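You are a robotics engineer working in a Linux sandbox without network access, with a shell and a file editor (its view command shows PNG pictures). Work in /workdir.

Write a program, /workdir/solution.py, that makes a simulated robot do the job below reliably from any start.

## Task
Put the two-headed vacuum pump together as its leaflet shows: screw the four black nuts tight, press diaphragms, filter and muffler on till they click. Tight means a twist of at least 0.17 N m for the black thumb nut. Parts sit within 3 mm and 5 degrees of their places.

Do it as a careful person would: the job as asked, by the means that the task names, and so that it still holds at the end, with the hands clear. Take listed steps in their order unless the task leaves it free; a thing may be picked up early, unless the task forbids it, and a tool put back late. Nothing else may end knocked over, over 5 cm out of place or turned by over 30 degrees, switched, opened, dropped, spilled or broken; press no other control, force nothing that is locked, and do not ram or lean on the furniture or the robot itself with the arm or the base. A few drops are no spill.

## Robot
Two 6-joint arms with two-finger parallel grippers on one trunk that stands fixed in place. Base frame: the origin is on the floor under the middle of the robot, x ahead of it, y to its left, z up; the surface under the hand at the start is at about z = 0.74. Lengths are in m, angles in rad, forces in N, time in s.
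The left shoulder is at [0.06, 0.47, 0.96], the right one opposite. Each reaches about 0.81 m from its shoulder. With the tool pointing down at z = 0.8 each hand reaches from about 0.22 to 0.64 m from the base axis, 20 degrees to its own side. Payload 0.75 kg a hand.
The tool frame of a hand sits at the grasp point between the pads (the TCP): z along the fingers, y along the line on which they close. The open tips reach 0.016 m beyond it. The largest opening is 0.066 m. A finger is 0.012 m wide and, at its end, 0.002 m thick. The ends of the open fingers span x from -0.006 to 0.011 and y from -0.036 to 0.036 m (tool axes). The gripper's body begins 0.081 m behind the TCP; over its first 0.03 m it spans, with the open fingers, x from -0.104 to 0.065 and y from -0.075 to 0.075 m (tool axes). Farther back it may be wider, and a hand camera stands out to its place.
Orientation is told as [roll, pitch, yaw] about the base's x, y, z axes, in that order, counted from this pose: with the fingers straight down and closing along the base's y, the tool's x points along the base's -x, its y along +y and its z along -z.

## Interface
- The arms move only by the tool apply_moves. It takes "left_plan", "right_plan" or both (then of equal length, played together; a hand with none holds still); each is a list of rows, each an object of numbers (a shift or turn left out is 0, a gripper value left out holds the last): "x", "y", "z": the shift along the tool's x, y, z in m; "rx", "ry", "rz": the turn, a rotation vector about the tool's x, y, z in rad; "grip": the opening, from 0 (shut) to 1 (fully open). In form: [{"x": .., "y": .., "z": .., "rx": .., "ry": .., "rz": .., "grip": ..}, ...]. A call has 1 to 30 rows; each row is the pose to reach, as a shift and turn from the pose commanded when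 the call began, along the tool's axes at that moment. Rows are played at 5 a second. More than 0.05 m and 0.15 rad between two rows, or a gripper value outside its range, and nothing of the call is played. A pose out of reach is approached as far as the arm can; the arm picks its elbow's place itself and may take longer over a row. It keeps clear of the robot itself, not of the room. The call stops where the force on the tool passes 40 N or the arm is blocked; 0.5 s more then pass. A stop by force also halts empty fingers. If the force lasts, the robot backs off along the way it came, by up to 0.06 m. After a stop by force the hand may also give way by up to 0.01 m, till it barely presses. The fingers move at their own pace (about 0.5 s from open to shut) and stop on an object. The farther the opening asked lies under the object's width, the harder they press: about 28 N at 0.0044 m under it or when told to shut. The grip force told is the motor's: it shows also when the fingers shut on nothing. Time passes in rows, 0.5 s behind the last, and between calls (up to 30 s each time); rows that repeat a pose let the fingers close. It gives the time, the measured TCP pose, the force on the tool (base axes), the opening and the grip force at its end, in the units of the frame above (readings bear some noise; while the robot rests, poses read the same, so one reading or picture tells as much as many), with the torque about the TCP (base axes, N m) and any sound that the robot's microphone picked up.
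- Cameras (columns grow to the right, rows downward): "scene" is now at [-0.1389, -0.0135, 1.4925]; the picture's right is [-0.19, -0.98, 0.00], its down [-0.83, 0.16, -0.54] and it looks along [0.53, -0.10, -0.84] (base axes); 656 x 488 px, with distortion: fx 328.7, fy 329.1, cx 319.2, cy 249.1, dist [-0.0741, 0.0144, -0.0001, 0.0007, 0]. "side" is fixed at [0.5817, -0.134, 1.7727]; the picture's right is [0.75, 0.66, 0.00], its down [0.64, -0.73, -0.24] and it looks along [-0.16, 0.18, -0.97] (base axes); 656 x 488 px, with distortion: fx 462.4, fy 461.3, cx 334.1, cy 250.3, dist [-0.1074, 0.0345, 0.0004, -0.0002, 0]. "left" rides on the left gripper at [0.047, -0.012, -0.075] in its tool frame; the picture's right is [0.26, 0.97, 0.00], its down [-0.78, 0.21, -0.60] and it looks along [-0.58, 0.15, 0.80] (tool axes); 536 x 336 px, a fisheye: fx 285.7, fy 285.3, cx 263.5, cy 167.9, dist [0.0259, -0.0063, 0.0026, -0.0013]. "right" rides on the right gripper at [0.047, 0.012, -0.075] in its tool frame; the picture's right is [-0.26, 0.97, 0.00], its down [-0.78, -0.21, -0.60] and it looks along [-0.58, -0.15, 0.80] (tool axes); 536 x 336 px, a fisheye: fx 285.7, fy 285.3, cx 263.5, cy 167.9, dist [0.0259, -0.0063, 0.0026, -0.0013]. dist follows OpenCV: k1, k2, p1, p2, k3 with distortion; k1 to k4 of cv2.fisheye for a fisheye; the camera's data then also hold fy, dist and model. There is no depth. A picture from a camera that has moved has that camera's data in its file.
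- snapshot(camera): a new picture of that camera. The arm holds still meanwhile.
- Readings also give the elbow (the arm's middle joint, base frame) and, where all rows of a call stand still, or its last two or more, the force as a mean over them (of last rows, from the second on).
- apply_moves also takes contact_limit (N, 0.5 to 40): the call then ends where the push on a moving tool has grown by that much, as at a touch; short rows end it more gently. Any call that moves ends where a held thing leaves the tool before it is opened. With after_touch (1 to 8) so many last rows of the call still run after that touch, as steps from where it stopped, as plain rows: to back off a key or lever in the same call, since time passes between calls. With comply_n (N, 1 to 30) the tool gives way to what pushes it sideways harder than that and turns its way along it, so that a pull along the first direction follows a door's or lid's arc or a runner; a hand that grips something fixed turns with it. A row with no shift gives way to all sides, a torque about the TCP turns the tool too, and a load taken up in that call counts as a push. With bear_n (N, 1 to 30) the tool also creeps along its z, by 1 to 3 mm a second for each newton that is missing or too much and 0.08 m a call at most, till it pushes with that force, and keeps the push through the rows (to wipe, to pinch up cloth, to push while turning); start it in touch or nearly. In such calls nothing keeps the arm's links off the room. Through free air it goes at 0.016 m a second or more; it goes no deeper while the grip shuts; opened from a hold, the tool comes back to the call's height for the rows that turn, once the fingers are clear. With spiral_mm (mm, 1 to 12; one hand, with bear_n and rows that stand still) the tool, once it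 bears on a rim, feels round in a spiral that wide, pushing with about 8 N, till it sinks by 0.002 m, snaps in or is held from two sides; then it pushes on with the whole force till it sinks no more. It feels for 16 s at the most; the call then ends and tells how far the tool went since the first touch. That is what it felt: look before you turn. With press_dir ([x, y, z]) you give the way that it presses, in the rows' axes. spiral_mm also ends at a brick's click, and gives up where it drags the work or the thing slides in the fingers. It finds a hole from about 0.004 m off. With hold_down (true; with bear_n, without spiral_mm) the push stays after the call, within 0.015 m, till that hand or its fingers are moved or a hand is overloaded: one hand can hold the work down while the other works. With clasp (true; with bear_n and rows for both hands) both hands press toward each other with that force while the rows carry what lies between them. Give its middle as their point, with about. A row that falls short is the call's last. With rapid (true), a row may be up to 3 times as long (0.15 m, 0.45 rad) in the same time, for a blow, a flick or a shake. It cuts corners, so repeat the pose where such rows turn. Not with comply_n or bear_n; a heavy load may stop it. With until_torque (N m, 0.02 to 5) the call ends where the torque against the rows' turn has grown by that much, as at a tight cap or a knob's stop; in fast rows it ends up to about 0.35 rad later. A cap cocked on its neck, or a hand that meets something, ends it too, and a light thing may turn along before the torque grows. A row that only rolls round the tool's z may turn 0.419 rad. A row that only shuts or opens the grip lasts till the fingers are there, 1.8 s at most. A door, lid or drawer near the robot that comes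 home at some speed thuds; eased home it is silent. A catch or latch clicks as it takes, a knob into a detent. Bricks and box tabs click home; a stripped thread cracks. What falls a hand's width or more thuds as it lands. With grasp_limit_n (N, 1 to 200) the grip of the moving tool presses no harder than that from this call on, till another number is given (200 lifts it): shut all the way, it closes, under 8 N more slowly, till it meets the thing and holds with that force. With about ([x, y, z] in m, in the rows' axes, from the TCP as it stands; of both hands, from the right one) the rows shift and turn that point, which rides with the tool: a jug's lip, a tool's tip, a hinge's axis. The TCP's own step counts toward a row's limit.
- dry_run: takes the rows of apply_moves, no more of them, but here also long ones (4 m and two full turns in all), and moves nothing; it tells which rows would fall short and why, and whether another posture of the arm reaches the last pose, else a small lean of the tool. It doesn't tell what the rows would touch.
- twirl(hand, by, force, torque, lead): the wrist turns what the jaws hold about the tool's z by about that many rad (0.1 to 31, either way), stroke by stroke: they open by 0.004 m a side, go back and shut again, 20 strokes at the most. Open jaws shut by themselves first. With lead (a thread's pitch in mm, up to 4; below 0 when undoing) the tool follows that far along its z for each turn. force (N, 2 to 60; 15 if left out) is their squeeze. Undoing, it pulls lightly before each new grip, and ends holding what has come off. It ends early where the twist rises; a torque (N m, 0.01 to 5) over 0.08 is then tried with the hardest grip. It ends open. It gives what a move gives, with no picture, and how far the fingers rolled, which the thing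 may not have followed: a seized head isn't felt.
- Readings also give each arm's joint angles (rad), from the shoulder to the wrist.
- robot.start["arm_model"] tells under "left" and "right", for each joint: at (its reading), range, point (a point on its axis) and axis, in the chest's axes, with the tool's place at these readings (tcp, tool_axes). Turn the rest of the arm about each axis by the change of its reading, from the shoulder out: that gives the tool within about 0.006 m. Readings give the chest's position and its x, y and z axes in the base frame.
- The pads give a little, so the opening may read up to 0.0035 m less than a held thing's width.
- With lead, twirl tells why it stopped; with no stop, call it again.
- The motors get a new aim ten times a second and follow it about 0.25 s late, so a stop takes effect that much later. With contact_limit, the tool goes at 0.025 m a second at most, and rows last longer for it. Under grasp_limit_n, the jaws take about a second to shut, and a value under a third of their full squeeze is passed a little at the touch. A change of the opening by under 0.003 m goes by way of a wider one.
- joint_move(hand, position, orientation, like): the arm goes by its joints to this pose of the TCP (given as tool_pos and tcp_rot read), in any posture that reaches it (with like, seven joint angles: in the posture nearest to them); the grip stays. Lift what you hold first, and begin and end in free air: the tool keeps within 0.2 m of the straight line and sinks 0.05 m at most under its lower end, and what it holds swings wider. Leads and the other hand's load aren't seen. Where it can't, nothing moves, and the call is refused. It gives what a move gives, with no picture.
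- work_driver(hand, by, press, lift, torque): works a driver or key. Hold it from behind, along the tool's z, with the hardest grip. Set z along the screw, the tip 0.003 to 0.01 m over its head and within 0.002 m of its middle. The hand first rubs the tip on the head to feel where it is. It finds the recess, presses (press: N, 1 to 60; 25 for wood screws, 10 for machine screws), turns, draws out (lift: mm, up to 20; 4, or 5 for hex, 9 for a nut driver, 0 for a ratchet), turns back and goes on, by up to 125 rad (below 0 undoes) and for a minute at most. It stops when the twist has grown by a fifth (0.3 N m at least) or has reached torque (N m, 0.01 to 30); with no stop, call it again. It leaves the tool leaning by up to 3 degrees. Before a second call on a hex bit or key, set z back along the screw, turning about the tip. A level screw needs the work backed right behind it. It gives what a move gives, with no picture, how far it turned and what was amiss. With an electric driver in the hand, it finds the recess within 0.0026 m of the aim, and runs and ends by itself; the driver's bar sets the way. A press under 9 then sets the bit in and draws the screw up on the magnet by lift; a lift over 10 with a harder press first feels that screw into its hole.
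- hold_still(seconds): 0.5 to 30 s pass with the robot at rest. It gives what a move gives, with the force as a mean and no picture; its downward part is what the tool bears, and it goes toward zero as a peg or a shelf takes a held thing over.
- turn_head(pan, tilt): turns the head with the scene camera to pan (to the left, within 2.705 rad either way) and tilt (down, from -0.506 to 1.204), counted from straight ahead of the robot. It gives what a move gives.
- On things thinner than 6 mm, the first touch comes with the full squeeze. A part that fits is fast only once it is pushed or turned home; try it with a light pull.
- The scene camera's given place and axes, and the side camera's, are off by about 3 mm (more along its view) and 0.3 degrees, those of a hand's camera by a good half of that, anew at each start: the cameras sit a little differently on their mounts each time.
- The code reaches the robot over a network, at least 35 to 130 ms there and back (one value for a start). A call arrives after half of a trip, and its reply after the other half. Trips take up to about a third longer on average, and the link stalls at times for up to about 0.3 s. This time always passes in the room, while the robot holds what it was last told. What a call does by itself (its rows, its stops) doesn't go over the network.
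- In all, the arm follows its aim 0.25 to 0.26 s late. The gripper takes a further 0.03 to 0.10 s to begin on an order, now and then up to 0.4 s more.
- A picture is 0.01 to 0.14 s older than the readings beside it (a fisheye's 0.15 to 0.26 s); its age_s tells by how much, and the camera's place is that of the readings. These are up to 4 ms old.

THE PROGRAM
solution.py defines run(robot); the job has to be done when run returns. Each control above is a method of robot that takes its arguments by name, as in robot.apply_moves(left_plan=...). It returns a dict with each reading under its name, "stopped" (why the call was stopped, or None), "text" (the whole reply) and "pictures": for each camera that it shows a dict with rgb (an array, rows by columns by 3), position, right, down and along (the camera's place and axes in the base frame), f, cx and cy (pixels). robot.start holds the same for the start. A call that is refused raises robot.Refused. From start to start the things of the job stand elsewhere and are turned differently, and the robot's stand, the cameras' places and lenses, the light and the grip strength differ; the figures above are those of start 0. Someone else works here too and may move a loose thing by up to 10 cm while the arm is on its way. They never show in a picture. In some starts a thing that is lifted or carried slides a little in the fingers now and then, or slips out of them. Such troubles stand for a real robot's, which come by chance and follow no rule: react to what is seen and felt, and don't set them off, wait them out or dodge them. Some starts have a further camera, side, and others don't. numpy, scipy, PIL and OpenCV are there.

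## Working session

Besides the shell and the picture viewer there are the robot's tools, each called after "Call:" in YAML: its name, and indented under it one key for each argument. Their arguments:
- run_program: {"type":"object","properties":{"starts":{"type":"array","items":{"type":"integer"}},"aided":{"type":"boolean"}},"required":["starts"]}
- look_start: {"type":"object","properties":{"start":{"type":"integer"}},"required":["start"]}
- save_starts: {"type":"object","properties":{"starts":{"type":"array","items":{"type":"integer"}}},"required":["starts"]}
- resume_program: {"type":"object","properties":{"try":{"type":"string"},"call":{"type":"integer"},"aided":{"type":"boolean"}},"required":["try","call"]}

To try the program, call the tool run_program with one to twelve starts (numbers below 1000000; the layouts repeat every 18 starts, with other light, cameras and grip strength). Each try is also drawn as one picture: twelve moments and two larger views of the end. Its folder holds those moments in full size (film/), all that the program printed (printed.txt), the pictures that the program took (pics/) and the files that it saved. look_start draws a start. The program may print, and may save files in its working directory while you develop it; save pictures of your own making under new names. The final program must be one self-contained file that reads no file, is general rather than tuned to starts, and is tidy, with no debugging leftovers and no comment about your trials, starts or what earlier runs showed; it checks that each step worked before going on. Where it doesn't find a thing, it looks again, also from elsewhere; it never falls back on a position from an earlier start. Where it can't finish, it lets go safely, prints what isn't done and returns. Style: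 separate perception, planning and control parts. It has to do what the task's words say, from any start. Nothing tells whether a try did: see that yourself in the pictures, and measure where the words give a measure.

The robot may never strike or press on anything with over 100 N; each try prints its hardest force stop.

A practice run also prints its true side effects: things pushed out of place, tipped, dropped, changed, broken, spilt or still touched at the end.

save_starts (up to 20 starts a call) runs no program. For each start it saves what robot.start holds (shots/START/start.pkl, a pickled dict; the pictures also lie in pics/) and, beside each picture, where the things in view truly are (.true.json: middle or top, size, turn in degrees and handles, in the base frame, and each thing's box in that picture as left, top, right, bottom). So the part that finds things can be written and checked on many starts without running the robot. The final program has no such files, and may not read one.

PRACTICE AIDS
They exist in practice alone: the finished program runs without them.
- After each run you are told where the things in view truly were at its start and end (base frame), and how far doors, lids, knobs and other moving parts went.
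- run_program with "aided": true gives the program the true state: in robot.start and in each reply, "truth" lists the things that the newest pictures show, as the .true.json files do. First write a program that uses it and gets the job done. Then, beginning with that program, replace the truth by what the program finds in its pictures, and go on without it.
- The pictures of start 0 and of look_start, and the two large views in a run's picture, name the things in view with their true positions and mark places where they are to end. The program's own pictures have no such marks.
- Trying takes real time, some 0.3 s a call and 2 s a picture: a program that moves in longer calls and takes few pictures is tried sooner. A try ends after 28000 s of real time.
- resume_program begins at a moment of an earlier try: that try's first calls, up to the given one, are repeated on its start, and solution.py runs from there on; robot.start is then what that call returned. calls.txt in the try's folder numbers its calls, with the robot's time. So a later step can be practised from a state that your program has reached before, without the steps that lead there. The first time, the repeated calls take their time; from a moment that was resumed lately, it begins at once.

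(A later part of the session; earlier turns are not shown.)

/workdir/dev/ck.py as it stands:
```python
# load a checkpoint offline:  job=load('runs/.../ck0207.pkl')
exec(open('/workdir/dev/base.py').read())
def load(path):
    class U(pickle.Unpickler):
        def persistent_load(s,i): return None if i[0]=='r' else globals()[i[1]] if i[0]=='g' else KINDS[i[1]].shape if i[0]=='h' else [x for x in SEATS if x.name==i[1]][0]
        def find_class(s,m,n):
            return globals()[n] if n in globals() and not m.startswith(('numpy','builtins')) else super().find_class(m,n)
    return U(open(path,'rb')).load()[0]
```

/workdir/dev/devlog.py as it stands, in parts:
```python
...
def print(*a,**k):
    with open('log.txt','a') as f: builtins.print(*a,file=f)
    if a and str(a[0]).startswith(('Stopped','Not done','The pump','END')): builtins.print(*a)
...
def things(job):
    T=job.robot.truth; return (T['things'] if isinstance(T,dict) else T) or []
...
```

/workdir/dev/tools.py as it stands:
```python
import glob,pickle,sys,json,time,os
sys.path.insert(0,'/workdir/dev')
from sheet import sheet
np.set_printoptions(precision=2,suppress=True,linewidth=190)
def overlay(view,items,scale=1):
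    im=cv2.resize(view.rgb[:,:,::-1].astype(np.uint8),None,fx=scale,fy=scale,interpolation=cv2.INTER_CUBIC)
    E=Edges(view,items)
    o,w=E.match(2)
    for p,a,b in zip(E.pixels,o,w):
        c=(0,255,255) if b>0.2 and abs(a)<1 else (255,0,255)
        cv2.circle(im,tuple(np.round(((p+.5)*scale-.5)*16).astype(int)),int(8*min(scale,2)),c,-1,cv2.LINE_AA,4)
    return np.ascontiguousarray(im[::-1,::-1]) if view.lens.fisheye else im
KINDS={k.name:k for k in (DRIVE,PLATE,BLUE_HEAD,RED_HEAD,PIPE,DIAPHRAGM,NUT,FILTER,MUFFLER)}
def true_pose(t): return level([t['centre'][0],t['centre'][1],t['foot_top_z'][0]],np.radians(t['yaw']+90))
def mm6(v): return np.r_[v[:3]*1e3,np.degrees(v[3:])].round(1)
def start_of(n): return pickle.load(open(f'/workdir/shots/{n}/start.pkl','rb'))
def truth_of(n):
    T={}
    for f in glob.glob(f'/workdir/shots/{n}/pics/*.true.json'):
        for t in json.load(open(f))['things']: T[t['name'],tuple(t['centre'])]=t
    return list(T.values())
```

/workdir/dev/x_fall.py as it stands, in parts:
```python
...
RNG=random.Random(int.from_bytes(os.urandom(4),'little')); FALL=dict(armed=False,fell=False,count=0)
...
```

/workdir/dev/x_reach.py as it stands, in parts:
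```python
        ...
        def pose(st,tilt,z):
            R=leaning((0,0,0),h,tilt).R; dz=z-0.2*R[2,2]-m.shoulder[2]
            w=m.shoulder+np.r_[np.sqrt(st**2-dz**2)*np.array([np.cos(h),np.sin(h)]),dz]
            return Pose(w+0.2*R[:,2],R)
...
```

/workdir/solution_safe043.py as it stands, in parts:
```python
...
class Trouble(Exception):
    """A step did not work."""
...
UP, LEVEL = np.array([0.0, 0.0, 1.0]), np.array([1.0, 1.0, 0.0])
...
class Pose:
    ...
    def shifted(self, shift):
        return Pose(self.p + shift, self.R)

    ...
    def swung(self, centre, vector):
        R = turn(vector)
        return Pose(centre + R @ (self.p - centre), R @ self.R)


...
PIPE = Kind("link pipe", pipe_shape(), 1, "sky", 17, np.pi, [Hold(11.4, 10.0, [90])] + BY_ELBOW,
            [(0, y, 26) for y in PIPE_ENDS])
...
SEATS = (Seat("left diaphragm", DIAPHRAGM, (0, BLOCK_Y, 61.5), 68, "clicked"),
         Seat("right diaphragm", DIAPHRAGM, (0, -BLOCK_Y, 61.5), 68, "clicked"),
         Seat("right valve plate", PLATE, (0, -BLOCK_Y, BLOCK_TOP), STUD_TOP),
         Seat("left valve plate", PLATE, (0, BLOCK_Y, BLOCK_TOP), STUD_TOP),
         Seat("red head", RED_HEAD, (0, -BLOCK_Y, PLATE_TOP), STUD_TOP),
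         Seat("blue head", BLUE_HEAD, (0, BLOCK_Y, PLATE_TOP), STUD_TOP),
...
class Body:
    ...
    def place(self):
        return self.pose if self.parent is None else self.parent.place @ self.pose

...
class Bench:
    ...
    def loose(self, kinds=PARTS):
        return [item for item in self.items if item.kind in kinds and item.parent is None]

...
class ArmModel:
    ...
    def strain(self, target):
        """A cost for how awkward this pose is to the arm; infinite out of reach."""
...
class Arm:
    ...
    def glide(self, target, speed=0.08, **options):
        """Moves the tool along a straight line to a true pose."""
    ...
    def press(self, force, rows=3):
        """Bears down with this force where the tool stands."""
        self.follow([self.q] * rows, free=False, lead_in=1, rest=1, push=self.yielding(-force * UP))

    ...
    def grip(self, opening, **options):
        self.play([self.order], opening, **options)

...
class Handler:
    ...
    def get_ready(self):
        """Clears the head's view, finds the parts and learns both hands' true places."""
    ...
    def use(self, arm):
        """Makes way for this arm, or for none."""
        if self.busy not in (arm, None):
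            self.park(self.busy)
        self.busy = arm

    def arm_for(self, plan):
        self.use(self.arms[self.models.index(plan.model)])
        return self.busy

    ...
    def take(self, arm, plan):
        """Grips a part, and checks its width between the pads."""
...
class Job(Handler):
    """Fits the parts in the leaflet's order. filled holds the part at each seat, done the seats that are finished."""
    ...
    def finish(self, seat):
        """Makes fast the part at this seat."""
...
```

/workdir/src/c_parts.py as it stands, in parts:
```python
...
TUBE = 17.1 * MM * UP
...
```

```bash
cd /workdir; cat dev/devlog.py dev/t25.py; cat dev/summ.sh; sed -n 290,325p src/d_perception.py
```

```text
import io,traceback,builtins
def print(*a,**k):
    with open('log.txt','a') as f: builtins.print(*a,file=f)
    if a and str(a[0]).startswith(('Stopped','Not done','The pump','END')): builtins.print(*a)
class Spy:
    """counts calls, keeps replies"""
    def __init__(s,robot,n=0): s._r=robot; s.start=robot.start; s.Refused=robot.Refused; s.n=n; s.truth=robot.start.get('truth'); s.t=0; s.last=None; s.w0=time.time()
    def __getattr__(s,name):
        f=getattr(s._r,name)
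        def call(**kw):
            r=f(**kw); s.n+=1
            if name!='snapshot':
                s.t=r['time_s']; s.last=r
                ex=[l for l in r['text'].split('\n') if l and not l.startswith(('time_s','left_','right_','chest','head','left joints','right joints','stops so far'))]
                if ex or r['stopped']: print(f'   ! call {s.n} t={s.t}',r['stopped'],ex)
            if r.get('truth'): s.truth=r['truth']
            return r
        return call
def things(job):
    T=job.robot.truth; return (T['things'] if isinstance(T,dict) else T) or []
def true_rel(job,item):
    T=things(job); D=[t for t in T if t['name']=='pump drive']; C=[t for t in T if t['name']==item.kind.name]
    if not D or not C: return ''
    d=true_pose(D[0]); est=job.bench.drive.place.inv@item.place
    t=min(C,key=lambda t:np.linalg.norm((d.inv@true_pose(t)).p-est.p)); r=d.inv@true_pose(t)
    return f"TRUE {(r.p*1e3).round(0)} yaw {np.degrees(r.yaw):.0f} tilt {t['tilt']} h{(t['foot_top_z'][1]-t['foot_top_z'][0])*1e3:.0f}"
_take_in=Arm.take_in
def take_in(self,reply):
    _take_in(self,reply); self.wrench=np.r_[reply[self.side+'_force'],reply[self.side+'_wrist_torque']]; self.squeeze=reply[self.side+'_grip_force']
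Arm.take_in=take_in
_look=Job.look
def look(self,arm,*a,**kw):
    JOB[0]=self
    b=arm.tool.pose; before=list(self.bench.items); t0=time.process_time()
    v=_look(self,arm,*a,**kw); n=self.robot.n; items=self.bench.items
    cv2.imwrite(f'v{n:04d}.jpg',overlay(v,items,1.5),[cv2.IMWRITE_JPEG_QUALITY,85])
    held=[i for i in items if i.parent is arm.tool or i.play is PLACED or i.play is THREADED]
    print(f' look v{n:04d} t{self.robot.t} {arm.side[0]} B{self.bench.backing():.2f} jump',mm6(b.step_to(arm.tool.pose)),' '.join(f'{i.kind.name.split()[-1][:4]}{i.edges}:{i.support:.1f}' for i in items if i.edges>25 and (i.support<.7 or i in held)),
          *[f'| grip {mm6(np.r_[i.pose.p,0,0,0])[:3] if i.parent is arm.tool else ""} at {mm6(Pose().step_to(self.bench.drive.place.inv@i.place))} {true_rel(self,i)}' for i in held],
          *[f'| NEW {i.kind.name} {i.place.p[:2]*1e3}' for i in items if i not in before],*[f'| GONE {i.kind.name} {i.place.p[:2]*1e3}' for i in before if i not in items],flush=True)
    return v
Job.look=look
_overlook=Job.overlook
def overlook(self):
    _overlook(self); cv2.imwrite(f'v{self.robot.n:04d}.jpg',overlay(self.bench.overview,self.bench.items,2))
    print(f' overlook v{self.robot.n:04d}',[(i.kind.name[-6:],*(i.place.p[:2]*1e3).round().tolist()) for i in self.bench.items],'missing',[k.name for k in self.bench.missing()],flush=True)
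Job.overlook=overlook
def spy_on(name):
    f=getattr(Arm,name)
    def g(self,*a,**k):
        r=f(self,*a,**k); job=JOB[0]; it=job.load(self)
        if it or name!='settle': print(f'    {name} c{job.robot.n}',(a[-1] if name=='feel_round' else a[0]) if name!='settle' else r,(job.bench.drive.place.inv(it.place.p if it else self.tool.pose(HEEL))*1e3).round(1),'F',self.wrench[:3].round())
        return r
    setattr(Arm,name,g)
JOB=[None]
for _n in ('press','feel_round','settle'): spy_on(_n)
_assemble=Job.assemble
_follow=Arm.follow
def follow(self,path,**kw):
    q0=self.q
    r=_follow(self,path,**kw)
    if VERBOSE[0]: print(f'    c{self.robot.n} {self.side[0]} n{len(path)} dq',((path[-1]-q0)*1e3).round(0),'miss',((path[-1]-self.q)*1e3).round(1),mm6(self.reading.step_to(self.model.forward(path[-1])[0]))[:3],'F',self.wrench,self.opening)
    return r
Arm.follow=follow
VERBOSE=[0]
def named():
    g=globals(); D={id(v):('g',k) for k,v in g.items() if isinstance(v,(type,Kind,np.ndarray)) and getattr(v,'__module__',None) in (g['__name__'],None)}
    D.update({id(s):('s',s.name) for s in SEATS}); D.update({id(k.shape):('h',k.name) for k in KINDS.values()})
    return D
def checkpoint(job,tag):
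    D=named()
    class P(pickle.Pickler):
        def persistent_id(s,o): return ('r',) if o is job.robot else D.get(id(o))
    n=job.robot.n
    with open(f'ck{n:04d}.pkl','wb') as f: P(f).dump((job,n))
    print(f'== CHECKPOINT {n} t{job.robot.t} cpu{time.process_time():.0f} wall{time.time()-job.robot.w0:.0f} {tag}',flush=True)
def restore(path,robot):
    class U(pickle.Unpickler):
        def persistent_load(s,i): return robot if i[0]=='r' else globals()[i[1]] if i[0]=='g' else KINDS[i[1]].shape if i[0]=='h' else [x for x in SEATS if x.name==i[1]][0]
    job,robot.n=U(open(path,'rb')).load()
    for arm in job.arms:
        if arm.side+'_tool_pos' in robot.start:
            arm.take_in(robot.start); arm.order=arm.q+arm.lag(arm.q).mean(0); arm.adrift=True; arm.push=np.zeros(6)
    return job
_carry=Job.carry_out
def carry_out(self,plan,seat):
    checkpoint(self,f'{seat.name}: {plan.item.kind.name} from {(plan.item.place.p[:2]*1e3).round()} {"LR"[plan.model is self.arms[1].model]} cost {plan.cost:.0f} tilt {180-np.degrees(plan.grip.lean):.0f} hold {plan.item.kind.holds.index(plan.hold)} to {(plan.goal.p*1e3).round()}')
    return _carry(self,plan,seat)
Job.carry_out=carry_out
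_screw=Job.screw_down
def screw_down(self,seat):
    checkpoint(self,'screw '+seat.name)
    if SCREW(seat): return _screw(self,seat)
Job.screw_down=screw_down
_secure=Job.secure
def secure(self,seat):
    checkpoint(self,'secure '+seat.name); return _secure(self,seat)
Job.secure=secure
_push=Job.push_on
def push_on(self,seat,touch):
    print('PUSH_ON',seat.name,touch.at); r=_push(self,seat,touch); print('PUSH_ON ->',r); return r
Job.push_on=push_on
def true_nut(job,nut):
    C=[t for t in things(job) if 'nut' in t['name']]
    return min(C,key=lambda t:np.linalg.norm(np.array(t['centre'])-nut.place.p)) if C else None
_tinit=Turner.__init__
def tinit(self,arm,nut,strokes):
    _tinit(self,arm,nut,strokes); t=true_nut(JOB[0],nut)
    if not hasattr(nut,'S'): nut.S=[t['yaw'] if t else 0,-2160.]
    print(f'  TURNER {arm.side[0]} width {np.degrees(strokes.width):.0f} tilt{180-np.degrees(strokes.grip.lean):.0f}')
Turner.__init__=tinit
_stroke=Turner.stroke
def stroke(self,first,last,grip,pace):
    r=_stroke(self,first,last,grip,pace); arm,nut=self.arm,self.nut; t=true_nut(JOB[0],nut); S=nut.S
    if t: S[1]+=(S[0]-t['yaw']+90)%360-90; S[0]=t['yaw']
    if pace>.2: print(f'  stroke c{JOB[0].robot.n} g{grip*1e3:.0f} w{arm.opening*1e3:.1f} sq{arm.squeeze} twist {arm.twist:.2f} miss',mm6(arm.miss(self.strokes.tool_at(nut,last),PAD))[:3],'over',S[1],f'z{nut.pose.p[2]*1e3:.1f}',flush=True)
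    return r
Turner.stroke=stroke
_wring=Turner.wring
def wring(self,grip):
    b=self.nut.S[1]; r=_wring(self,grip); print(f'  wring g{grip*1e3:.0f} sq{self.arm.squeeze}',np.round(r,2),'over',b,'->',self.nut.S[1],f'z{self.nut.pose.p[2]*1e3:.1f}',flush=True); return r
Turner.wring=wring
_seek=Bench.seek_drive
def seek_drive(self,view,*a):
    p,b=self.drive.pose,self.backing(); _seek(self,view,*a); print(f'  SEEK {b:.2f} -> {self.backing():.2f}',mm6(p.step_to(self.drive.pose)))
Bench.seek_drive=seek_drive
_run=run
def run(robot):
    robot=Spy(robot)
    if RESUME:
        job=restore(RESUME,robot); Job.__init__=lambda self,r:self.__dict__.update(job.__dict__)
    _run(robot)
    print('END calls',robot.n,'t',robot.t,'cpu',time.process_time())
RESUME=None
SCREW=lambda seat:True
_anchor=Arm.anchor
def anchor(self,q):
    if JOB[0]: print(f'  ANCHOR c{JOB[0].robot.n} {self.side[0]} adrift{self.adrift} miss',mm6(self.reading.step_to(self.model.forward(q)[0]))[:3],f'st{self.model.stretch(self.reading):.3f}')
    _anchor(self,q)
Arm.anchor=anchor
_rake=Job.rake
def rake(self,arm,plan):
    print('  RAKE',plan.part.kind.name,(plan.part.place.p*1e3).round(),'pull',(plan.pull*1e3).round()); _rake(self,arm,plan)
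    print('  RAKED',[(np.array(t['centre'][:2])*1e3).round() for t in things(self) if t['name']==plan.part.kind.name])
Job.rake=rake
_follow2=Arm.follow
def follow2(self,path,free=True,**kw):
    rec=dict(side=self.side,q0=self.q,o0=self.order,end=np.array(path[-1]),n=len(path),free=free,adrift=self.adrift,trim=self.trim.copy(),burden=self.burden,rest=kw.get('rest',0),lead=kw.get('lead_in',0),caller=sys._getframe(1).f_code.co_name)
    r=_follow2(self,path,free=free,**kw)
    rec.update(q=self.q,order=self.order,push=self.push,done=r,call=self.robot.n,lag=self.lag(self.q)-self.trim,J=self.model.forward(self.q)[1])
    with open('lag.pkl','ab') as f: pickle.dump(rec,f)
    return r
Arm.follow=follow2
_anchor2=Arm.anchor
def anchor2(self,q):
    _anchor2(self,q)
    with open('lag.pkl','ab') as f: pickle.dump(dict(side=self.side,anchor=not self.adrift,call=self.robot.n),f)
Arm.anchor=anchor2
_check_place=Job.check_place
def check_place(self,arm,item,*a):
    L=Job.look; V=[]
    Job.look=lambda *x,**k:(V.append(L(*x,**k)),V[-1])[1]
    try: _check_place(self,arm,item,*a)
    finally:
        Job.look=L
        if V: l=Likeness(V[0],item,self.bench.items); print(f'    PLACE {item.kind.name.split()[-1]} {item.edges} {item.support:.2f} {l.seen:.2f} {l.inside:.2f} {l.around:.2f}')
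Job.check_place=check_place
# offline: the pipe lying on its side
exec(open('/workdir/dev/sim.py').read())
from multiprocessing import Pool
def case(a):
    n,k=a; rng=np.random.default_rng(n*100+k); b,models=bench_of(n); t0=time.time()
    for seat in SEATS[:10]:
        it=b.loose([seat.kind])
        if it: it[0].pose=b.drive.pose@seat.pose; it[0].attach(b.drive,FITTED)
    it=b.loose([PIPE])[0]; p0=it.pose
    for _ in range(200):
        it.pose=level(p0.p+[*rng.uniform(-.08,.08,2),0],p0.yaw+rng.normal(0,.5)+np.pi*rng.integers(2))@ON_SIDE
        if free(b,it): break
    story=[(it.pose.p[:2]*1e3).round(),round(np.degrees(it.pose.yaw))]
    for _ in range(5):
        p=plan_fetch(b,it,SEATS[10],models)
        if not p: story.append('FAIL'); break
        story.append(f"| {p.item.kind.name[-4:]} {'LR'[p.model is models[1]]}{p.cost:.0f} hold{p.item.kind.holds.index(p.hold)} {(p.goal.p[:2]*1e3).round()} {np.degrees(p.goal.yaw):.0f}")
        if p.hold is RIGHTING: story+=[p.model.solve(x@p.grip).round(1) for x in (p.origin,p.goal)]
        p.item.pose=p.goal
        if not p.is_relay: break
    return a,story+[f'{time.time()-t0:.0f}s']
if __name__=='__main__':
    with Pool(2) as P:
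        for r in P.imap(case,[(n,0) for n in range(18) for _ in [0]]+[(n,1) for n in range(18)]): print(r[0],*r[1],flush=True)
#!/bin/bash
# short story of a run
for r in "$@"; do echo "=== $r"; f=runs/$r/log.txt; [ -f $f ] || f=runs/$r/printed.txt
grep -E "again|Stopped|Not done|put together|PUSH_ON|SEEK|RAKE|ANCHOR|GONE|NEW|wring|TURNER|While|  ! call|Error|Trace|SLID" $f | grep -v "heard: snap'\]$" | sed -E 's/ jump \[[^]]*\]//; s/; the commanded pose.*//; s/\(the readings.*//' | cut -c1-${W:-190}; done
            step = spread @ (slope.T @ (w * offset) - state)
        state += step
        for index, (body, root) in enumerate(zip(bodies, roots)):
            own = slice(6 * index, 6 * index + 6)
            body.pose, body.spread = starts[index].moved(root @ state[own]), root @ spread[own, own] @ root.T
    confirmed = (weight > 0.2) & (np.abs(offset - slope @ step) < 1.0)
    for index, item in enumerate(items):
        item.edges = int((edges.owner == index).sum())
        item.support = confirmed[edges.owner == index].mean() if item.edges else 0.0


def refit(view, items, item, steps):
    """Fits one part anew from each of these steps (in the room's axes); keeps a fit that is clearly better."""
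    close = [other for other in items if np.linalg.norm(other.place.p - item.place.p) < 0.15]
    start, axes = item.pose, np.kron(np.eye(2), item.parent.place.R if item.parent else np.eye(3))
    fits = [(max(0.5, item.support + 0.1), start, item.support)]
    for step in steps:
        item.pose = start.moved(step @ axes)
        fit(view, close, {item: 2 * item.slack()}, (5, 3, 2))
        fits.append((item.support * (item.edges > 10) - 5 * np.linalg.norm(step[:3]), item.pose, item.support))
    _, item.pose, item.support = max(fits, key=lambda each: each[0])


def scan(view, items, body, steps):
    """Tries these steps on a body and keeps the one with which the edges agree best."""
    edges = Edges(view, items, 6.0)
    moving = np.flatnonzero(np.abs(edges.motion(items, [body])).sum((1, 2, 3)) > 0)
    if len(moving) < 6:
        return
    edges.keep(moving[::max(1, len(moving) // 250)])
    pixels = edges.pixels[:, None] + np.einsum("nuk,sk->nsu", edges.motion(items, [body])[:, :, 0], steps)
    soft, across = cv2.GaussianBlur(view.rgb, (0, 0), 1.3), 1.5 * edges.normal[:, None]
    strength = edges.strength(sample(soft, pixels + across) - sample(soft, pixels - across))
    score = np.where(view.shows(pixels), np.sqrt(np.minimum(strength, 70)), 2.0).sum(0)
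    body.pose = body.pose.moved(steps[score.argmax()])
```

```bash
cd /workdir; export OMP_NUM_THREADS=1 OPENBLAS_NUM_THREADS=1; cat dev/sim.py dev/build.py; time python3 dev/t11.py 2>&1 | cut -c1-250
```

```text
# offline: play the planner's carries on a bench made from the truth
exec(open('/workdir/dev/ck.py').read())
def bench_of(n):
    s=start_of(n); b=Bench(); seen=[]
    for t in truth_of(n):
        if t['name'] in KINDS and not any(k==t['name'] and np.hypot(*(np.subtract(c,t['centre'])[:2]))<.01 for k,c in seen):
            seen.append((t['name'],t['centre'])); p=true_pose(t); p.p[2]=TABLE; b.items.append(Item(KINDS[t['name']],p))
    b.drive=[i for i in b.items if i.kind is DRIVE][0]; b.origin=b.drive.pose
    b.on_mat=lambda P:((P[...,0]>.243)&(P[...,0]<.78)&(np.abs(P[...,1]+.025)<.36)).all(-1)
    return b,[ArmModel(s,'left'),ArmModel(s,'right')]
def play(b,models,seats):
    story=[]
    for seat in seats:
        place=b.drive.pose(seat.pose.p*[1,3,1])
        for _ in range(8):
            parts=sorted(b.loose([seat.kind]),key=lambda i:np.linalg.norm(i.place.p-place))
            if not parts: break
            plan=next(filter(None,(plan_fetch(b,i,seat,models) for i in parts)),None)
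            if plan is None: return story+['FAIL '+seat.name]
            tag=f"{plan.item.kind.name.split()[-1][:4]}{'LR'[plan.model is models[1]]}{plan.cost:.0f}"
            if isinstance(plan,Raking):
                plan.part.pose=plan.part.pose.shifted(plan.pull-.017*unit(plan.pull)); story.append(f'RAKE-{tag}{(plan.part.pose.p[:2]*1e3).round()}')
            elif plan.item is b.drive: b.drive.pose=plan.goal; story.append(f'SHIFT{((plan.goal.p-b.origin.p)[:2]*1e3).round()}')
            elif plan.is_relay: plan.item.pose=plan.goal; story.append('relay-'+tag)
            else: plan.item.pose=plan.goal; plan.item.attach(b.drive,FITTED); story.append(tag); break
        else: return story+['LOOP '+seat.name]
    return story
def free(b,item):
    return leeway(item.place(hull_points(item.shape,8)),np.zeros(3),b.others(item))>2*MM
import sys,glob
src=''.join(open(f).read() for f in sorted(glob.glob('/workdir/src/*.py')))
if len(sys.argv)>1:
    src+='\n\n'+open('/workdir/dev/tools.py').read()+''.join(open('/workdir/dev/'+f).read() for f in sys.argv[1:])
open('/workdir/solution.py','w').write(src)
compile(src,'solution.py','exec')
0 SHIFT[-30.  15.] diaR16 r-heaL9 r-heaR10 r-pipL26 r-mufL9 67s
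1 diaL11 r-plaL21 r-heaL10 r-heaR17 r-pipR15 filR11 r-mufL8 60s
2 r-plaL21 r-heaL10 r-heaR12 pipR11 filR11 r-mufL11 44s
3 diaL11 r-plaL20 r-heaL11 r-heaR16 filR11 r-mufL7 42s
4 r-plaR18 r-heaL10 r-heaR12 r-pipL15 filR11 r-mufL10 56s
5 r-plaR17 r-plaL14 r-heaL13 r-heaR13 r-pipL17 filR11 r-mufL10 66s
6 r-heaL11 r-heaR17 r-pipR15 filR11 r-mufL11 54s
7 r-heaL9 r-heaR14 pipR14 filR14 r-mufL11 52s
8 r-plaL23 r-heaL10 r-heaR18 filR11 r-mufL10 49s
9 diaR18 r-heaL11 r-heaR15 pipR13 filR11 r-mufL11 55s
10 SHIFT[-15.   5.] diaR17 r-heaL10 r-heaR11 r-pipL19 r-mufL8 71s
11 diaL11 r-plaR18 r-plaL24 plaL9 r-heaL9 r-heaR13 pipR10 filR11 r-mufL14 57s
12 r-heaL10 r-heaR13 r-pipR16 filR11 r-mufL9 55s
13 SHIFT[-15.  10.] diaR10 r-plaL19 r-heaL12 r-heaR24 r-pipL21 filR10 r-mufL11 68s
14 diaL10 r-plaL21 r-heaL10 r-heaR15 r-pipR15 filR11 r-mufL12 65s
15 r-heaL10 r-heaR12 r-pipR15 filR11 r-mufL10 67s
16 diaL19 r-plaR18 r-heaL10 r-heaR12 r-pipR19 filR11 r-mufL7 70s
17 diaL14 plaR15 r-heaL9 r-heaR12 r-pipR15 filR11 r-mufL11 67s
real	9m1.051s
user	17m26.638s
sys	0m6.999s
```

```bash
cd /workdir; cp -r src src_old9
cat > dev/x_topple.py <<'EOF'

COLLECT=False
P_FALL=0.45
TOPPLED=[False]
_carry2=Job.carry_out
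def carry_out(self,plan,seat):
    if plan.item.kind is not PIPE or seat.kind is not PIPE or TOPPLED[0] or plan.hold is not PIPE.holds[0]: return _carry2(self,plan,seat)
    TOPPLED[0]=True
    arm,self.plan=self.arm_for(plan),plan
    self.take(arm,plan); it=plan.item
    arm.glide(arm.tool.pose.shifted(.03*UP),.06,rest=1)
    axis=it.place.R[:,1]; c=it.place(TUBE); sg=RNG.choice((1,-1))
    for s in (sg,-sg):
        goal=arm.tool.pose.swung(c,axis*s*.6)
        if np.isfinite(arm.model.strain(goal)): arm.glide(goal,.08,rest=1); break
    arm.grip(.03); arm.press(0,2); self.bench.items.remove(it); arm.burden=0.0
    print('TOPPLE'); raise Trouble('toppled on purpose')
Job.carry_out=carry_out
_recover2=Job.recover
def recover(self,seat,trouble):
    _recover2(self,seat,trouble)
    if 'purpose' in str(trouble): print('FELL pipe',[(t['centre'],t['yaw'],t['tilt'],t['foot_top_z']) for t in things(self) if 'pipe' in t['name']],[(i.place.p.round(3),round(np.degrees(i.place.lean))) for i in self.bench.loose([PIPE])])
Job.recover=recover
def assemble(self):
    self.get_ready()
    for seat in SEATS[:6]+SEATS[10:11]: self.finish(seat)
    self.use(None)
Job.assemble=assemble
EOF
python3 dev/build.py devlog.py x_fall.py x_topple.py && echo built
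```

```text
built
```

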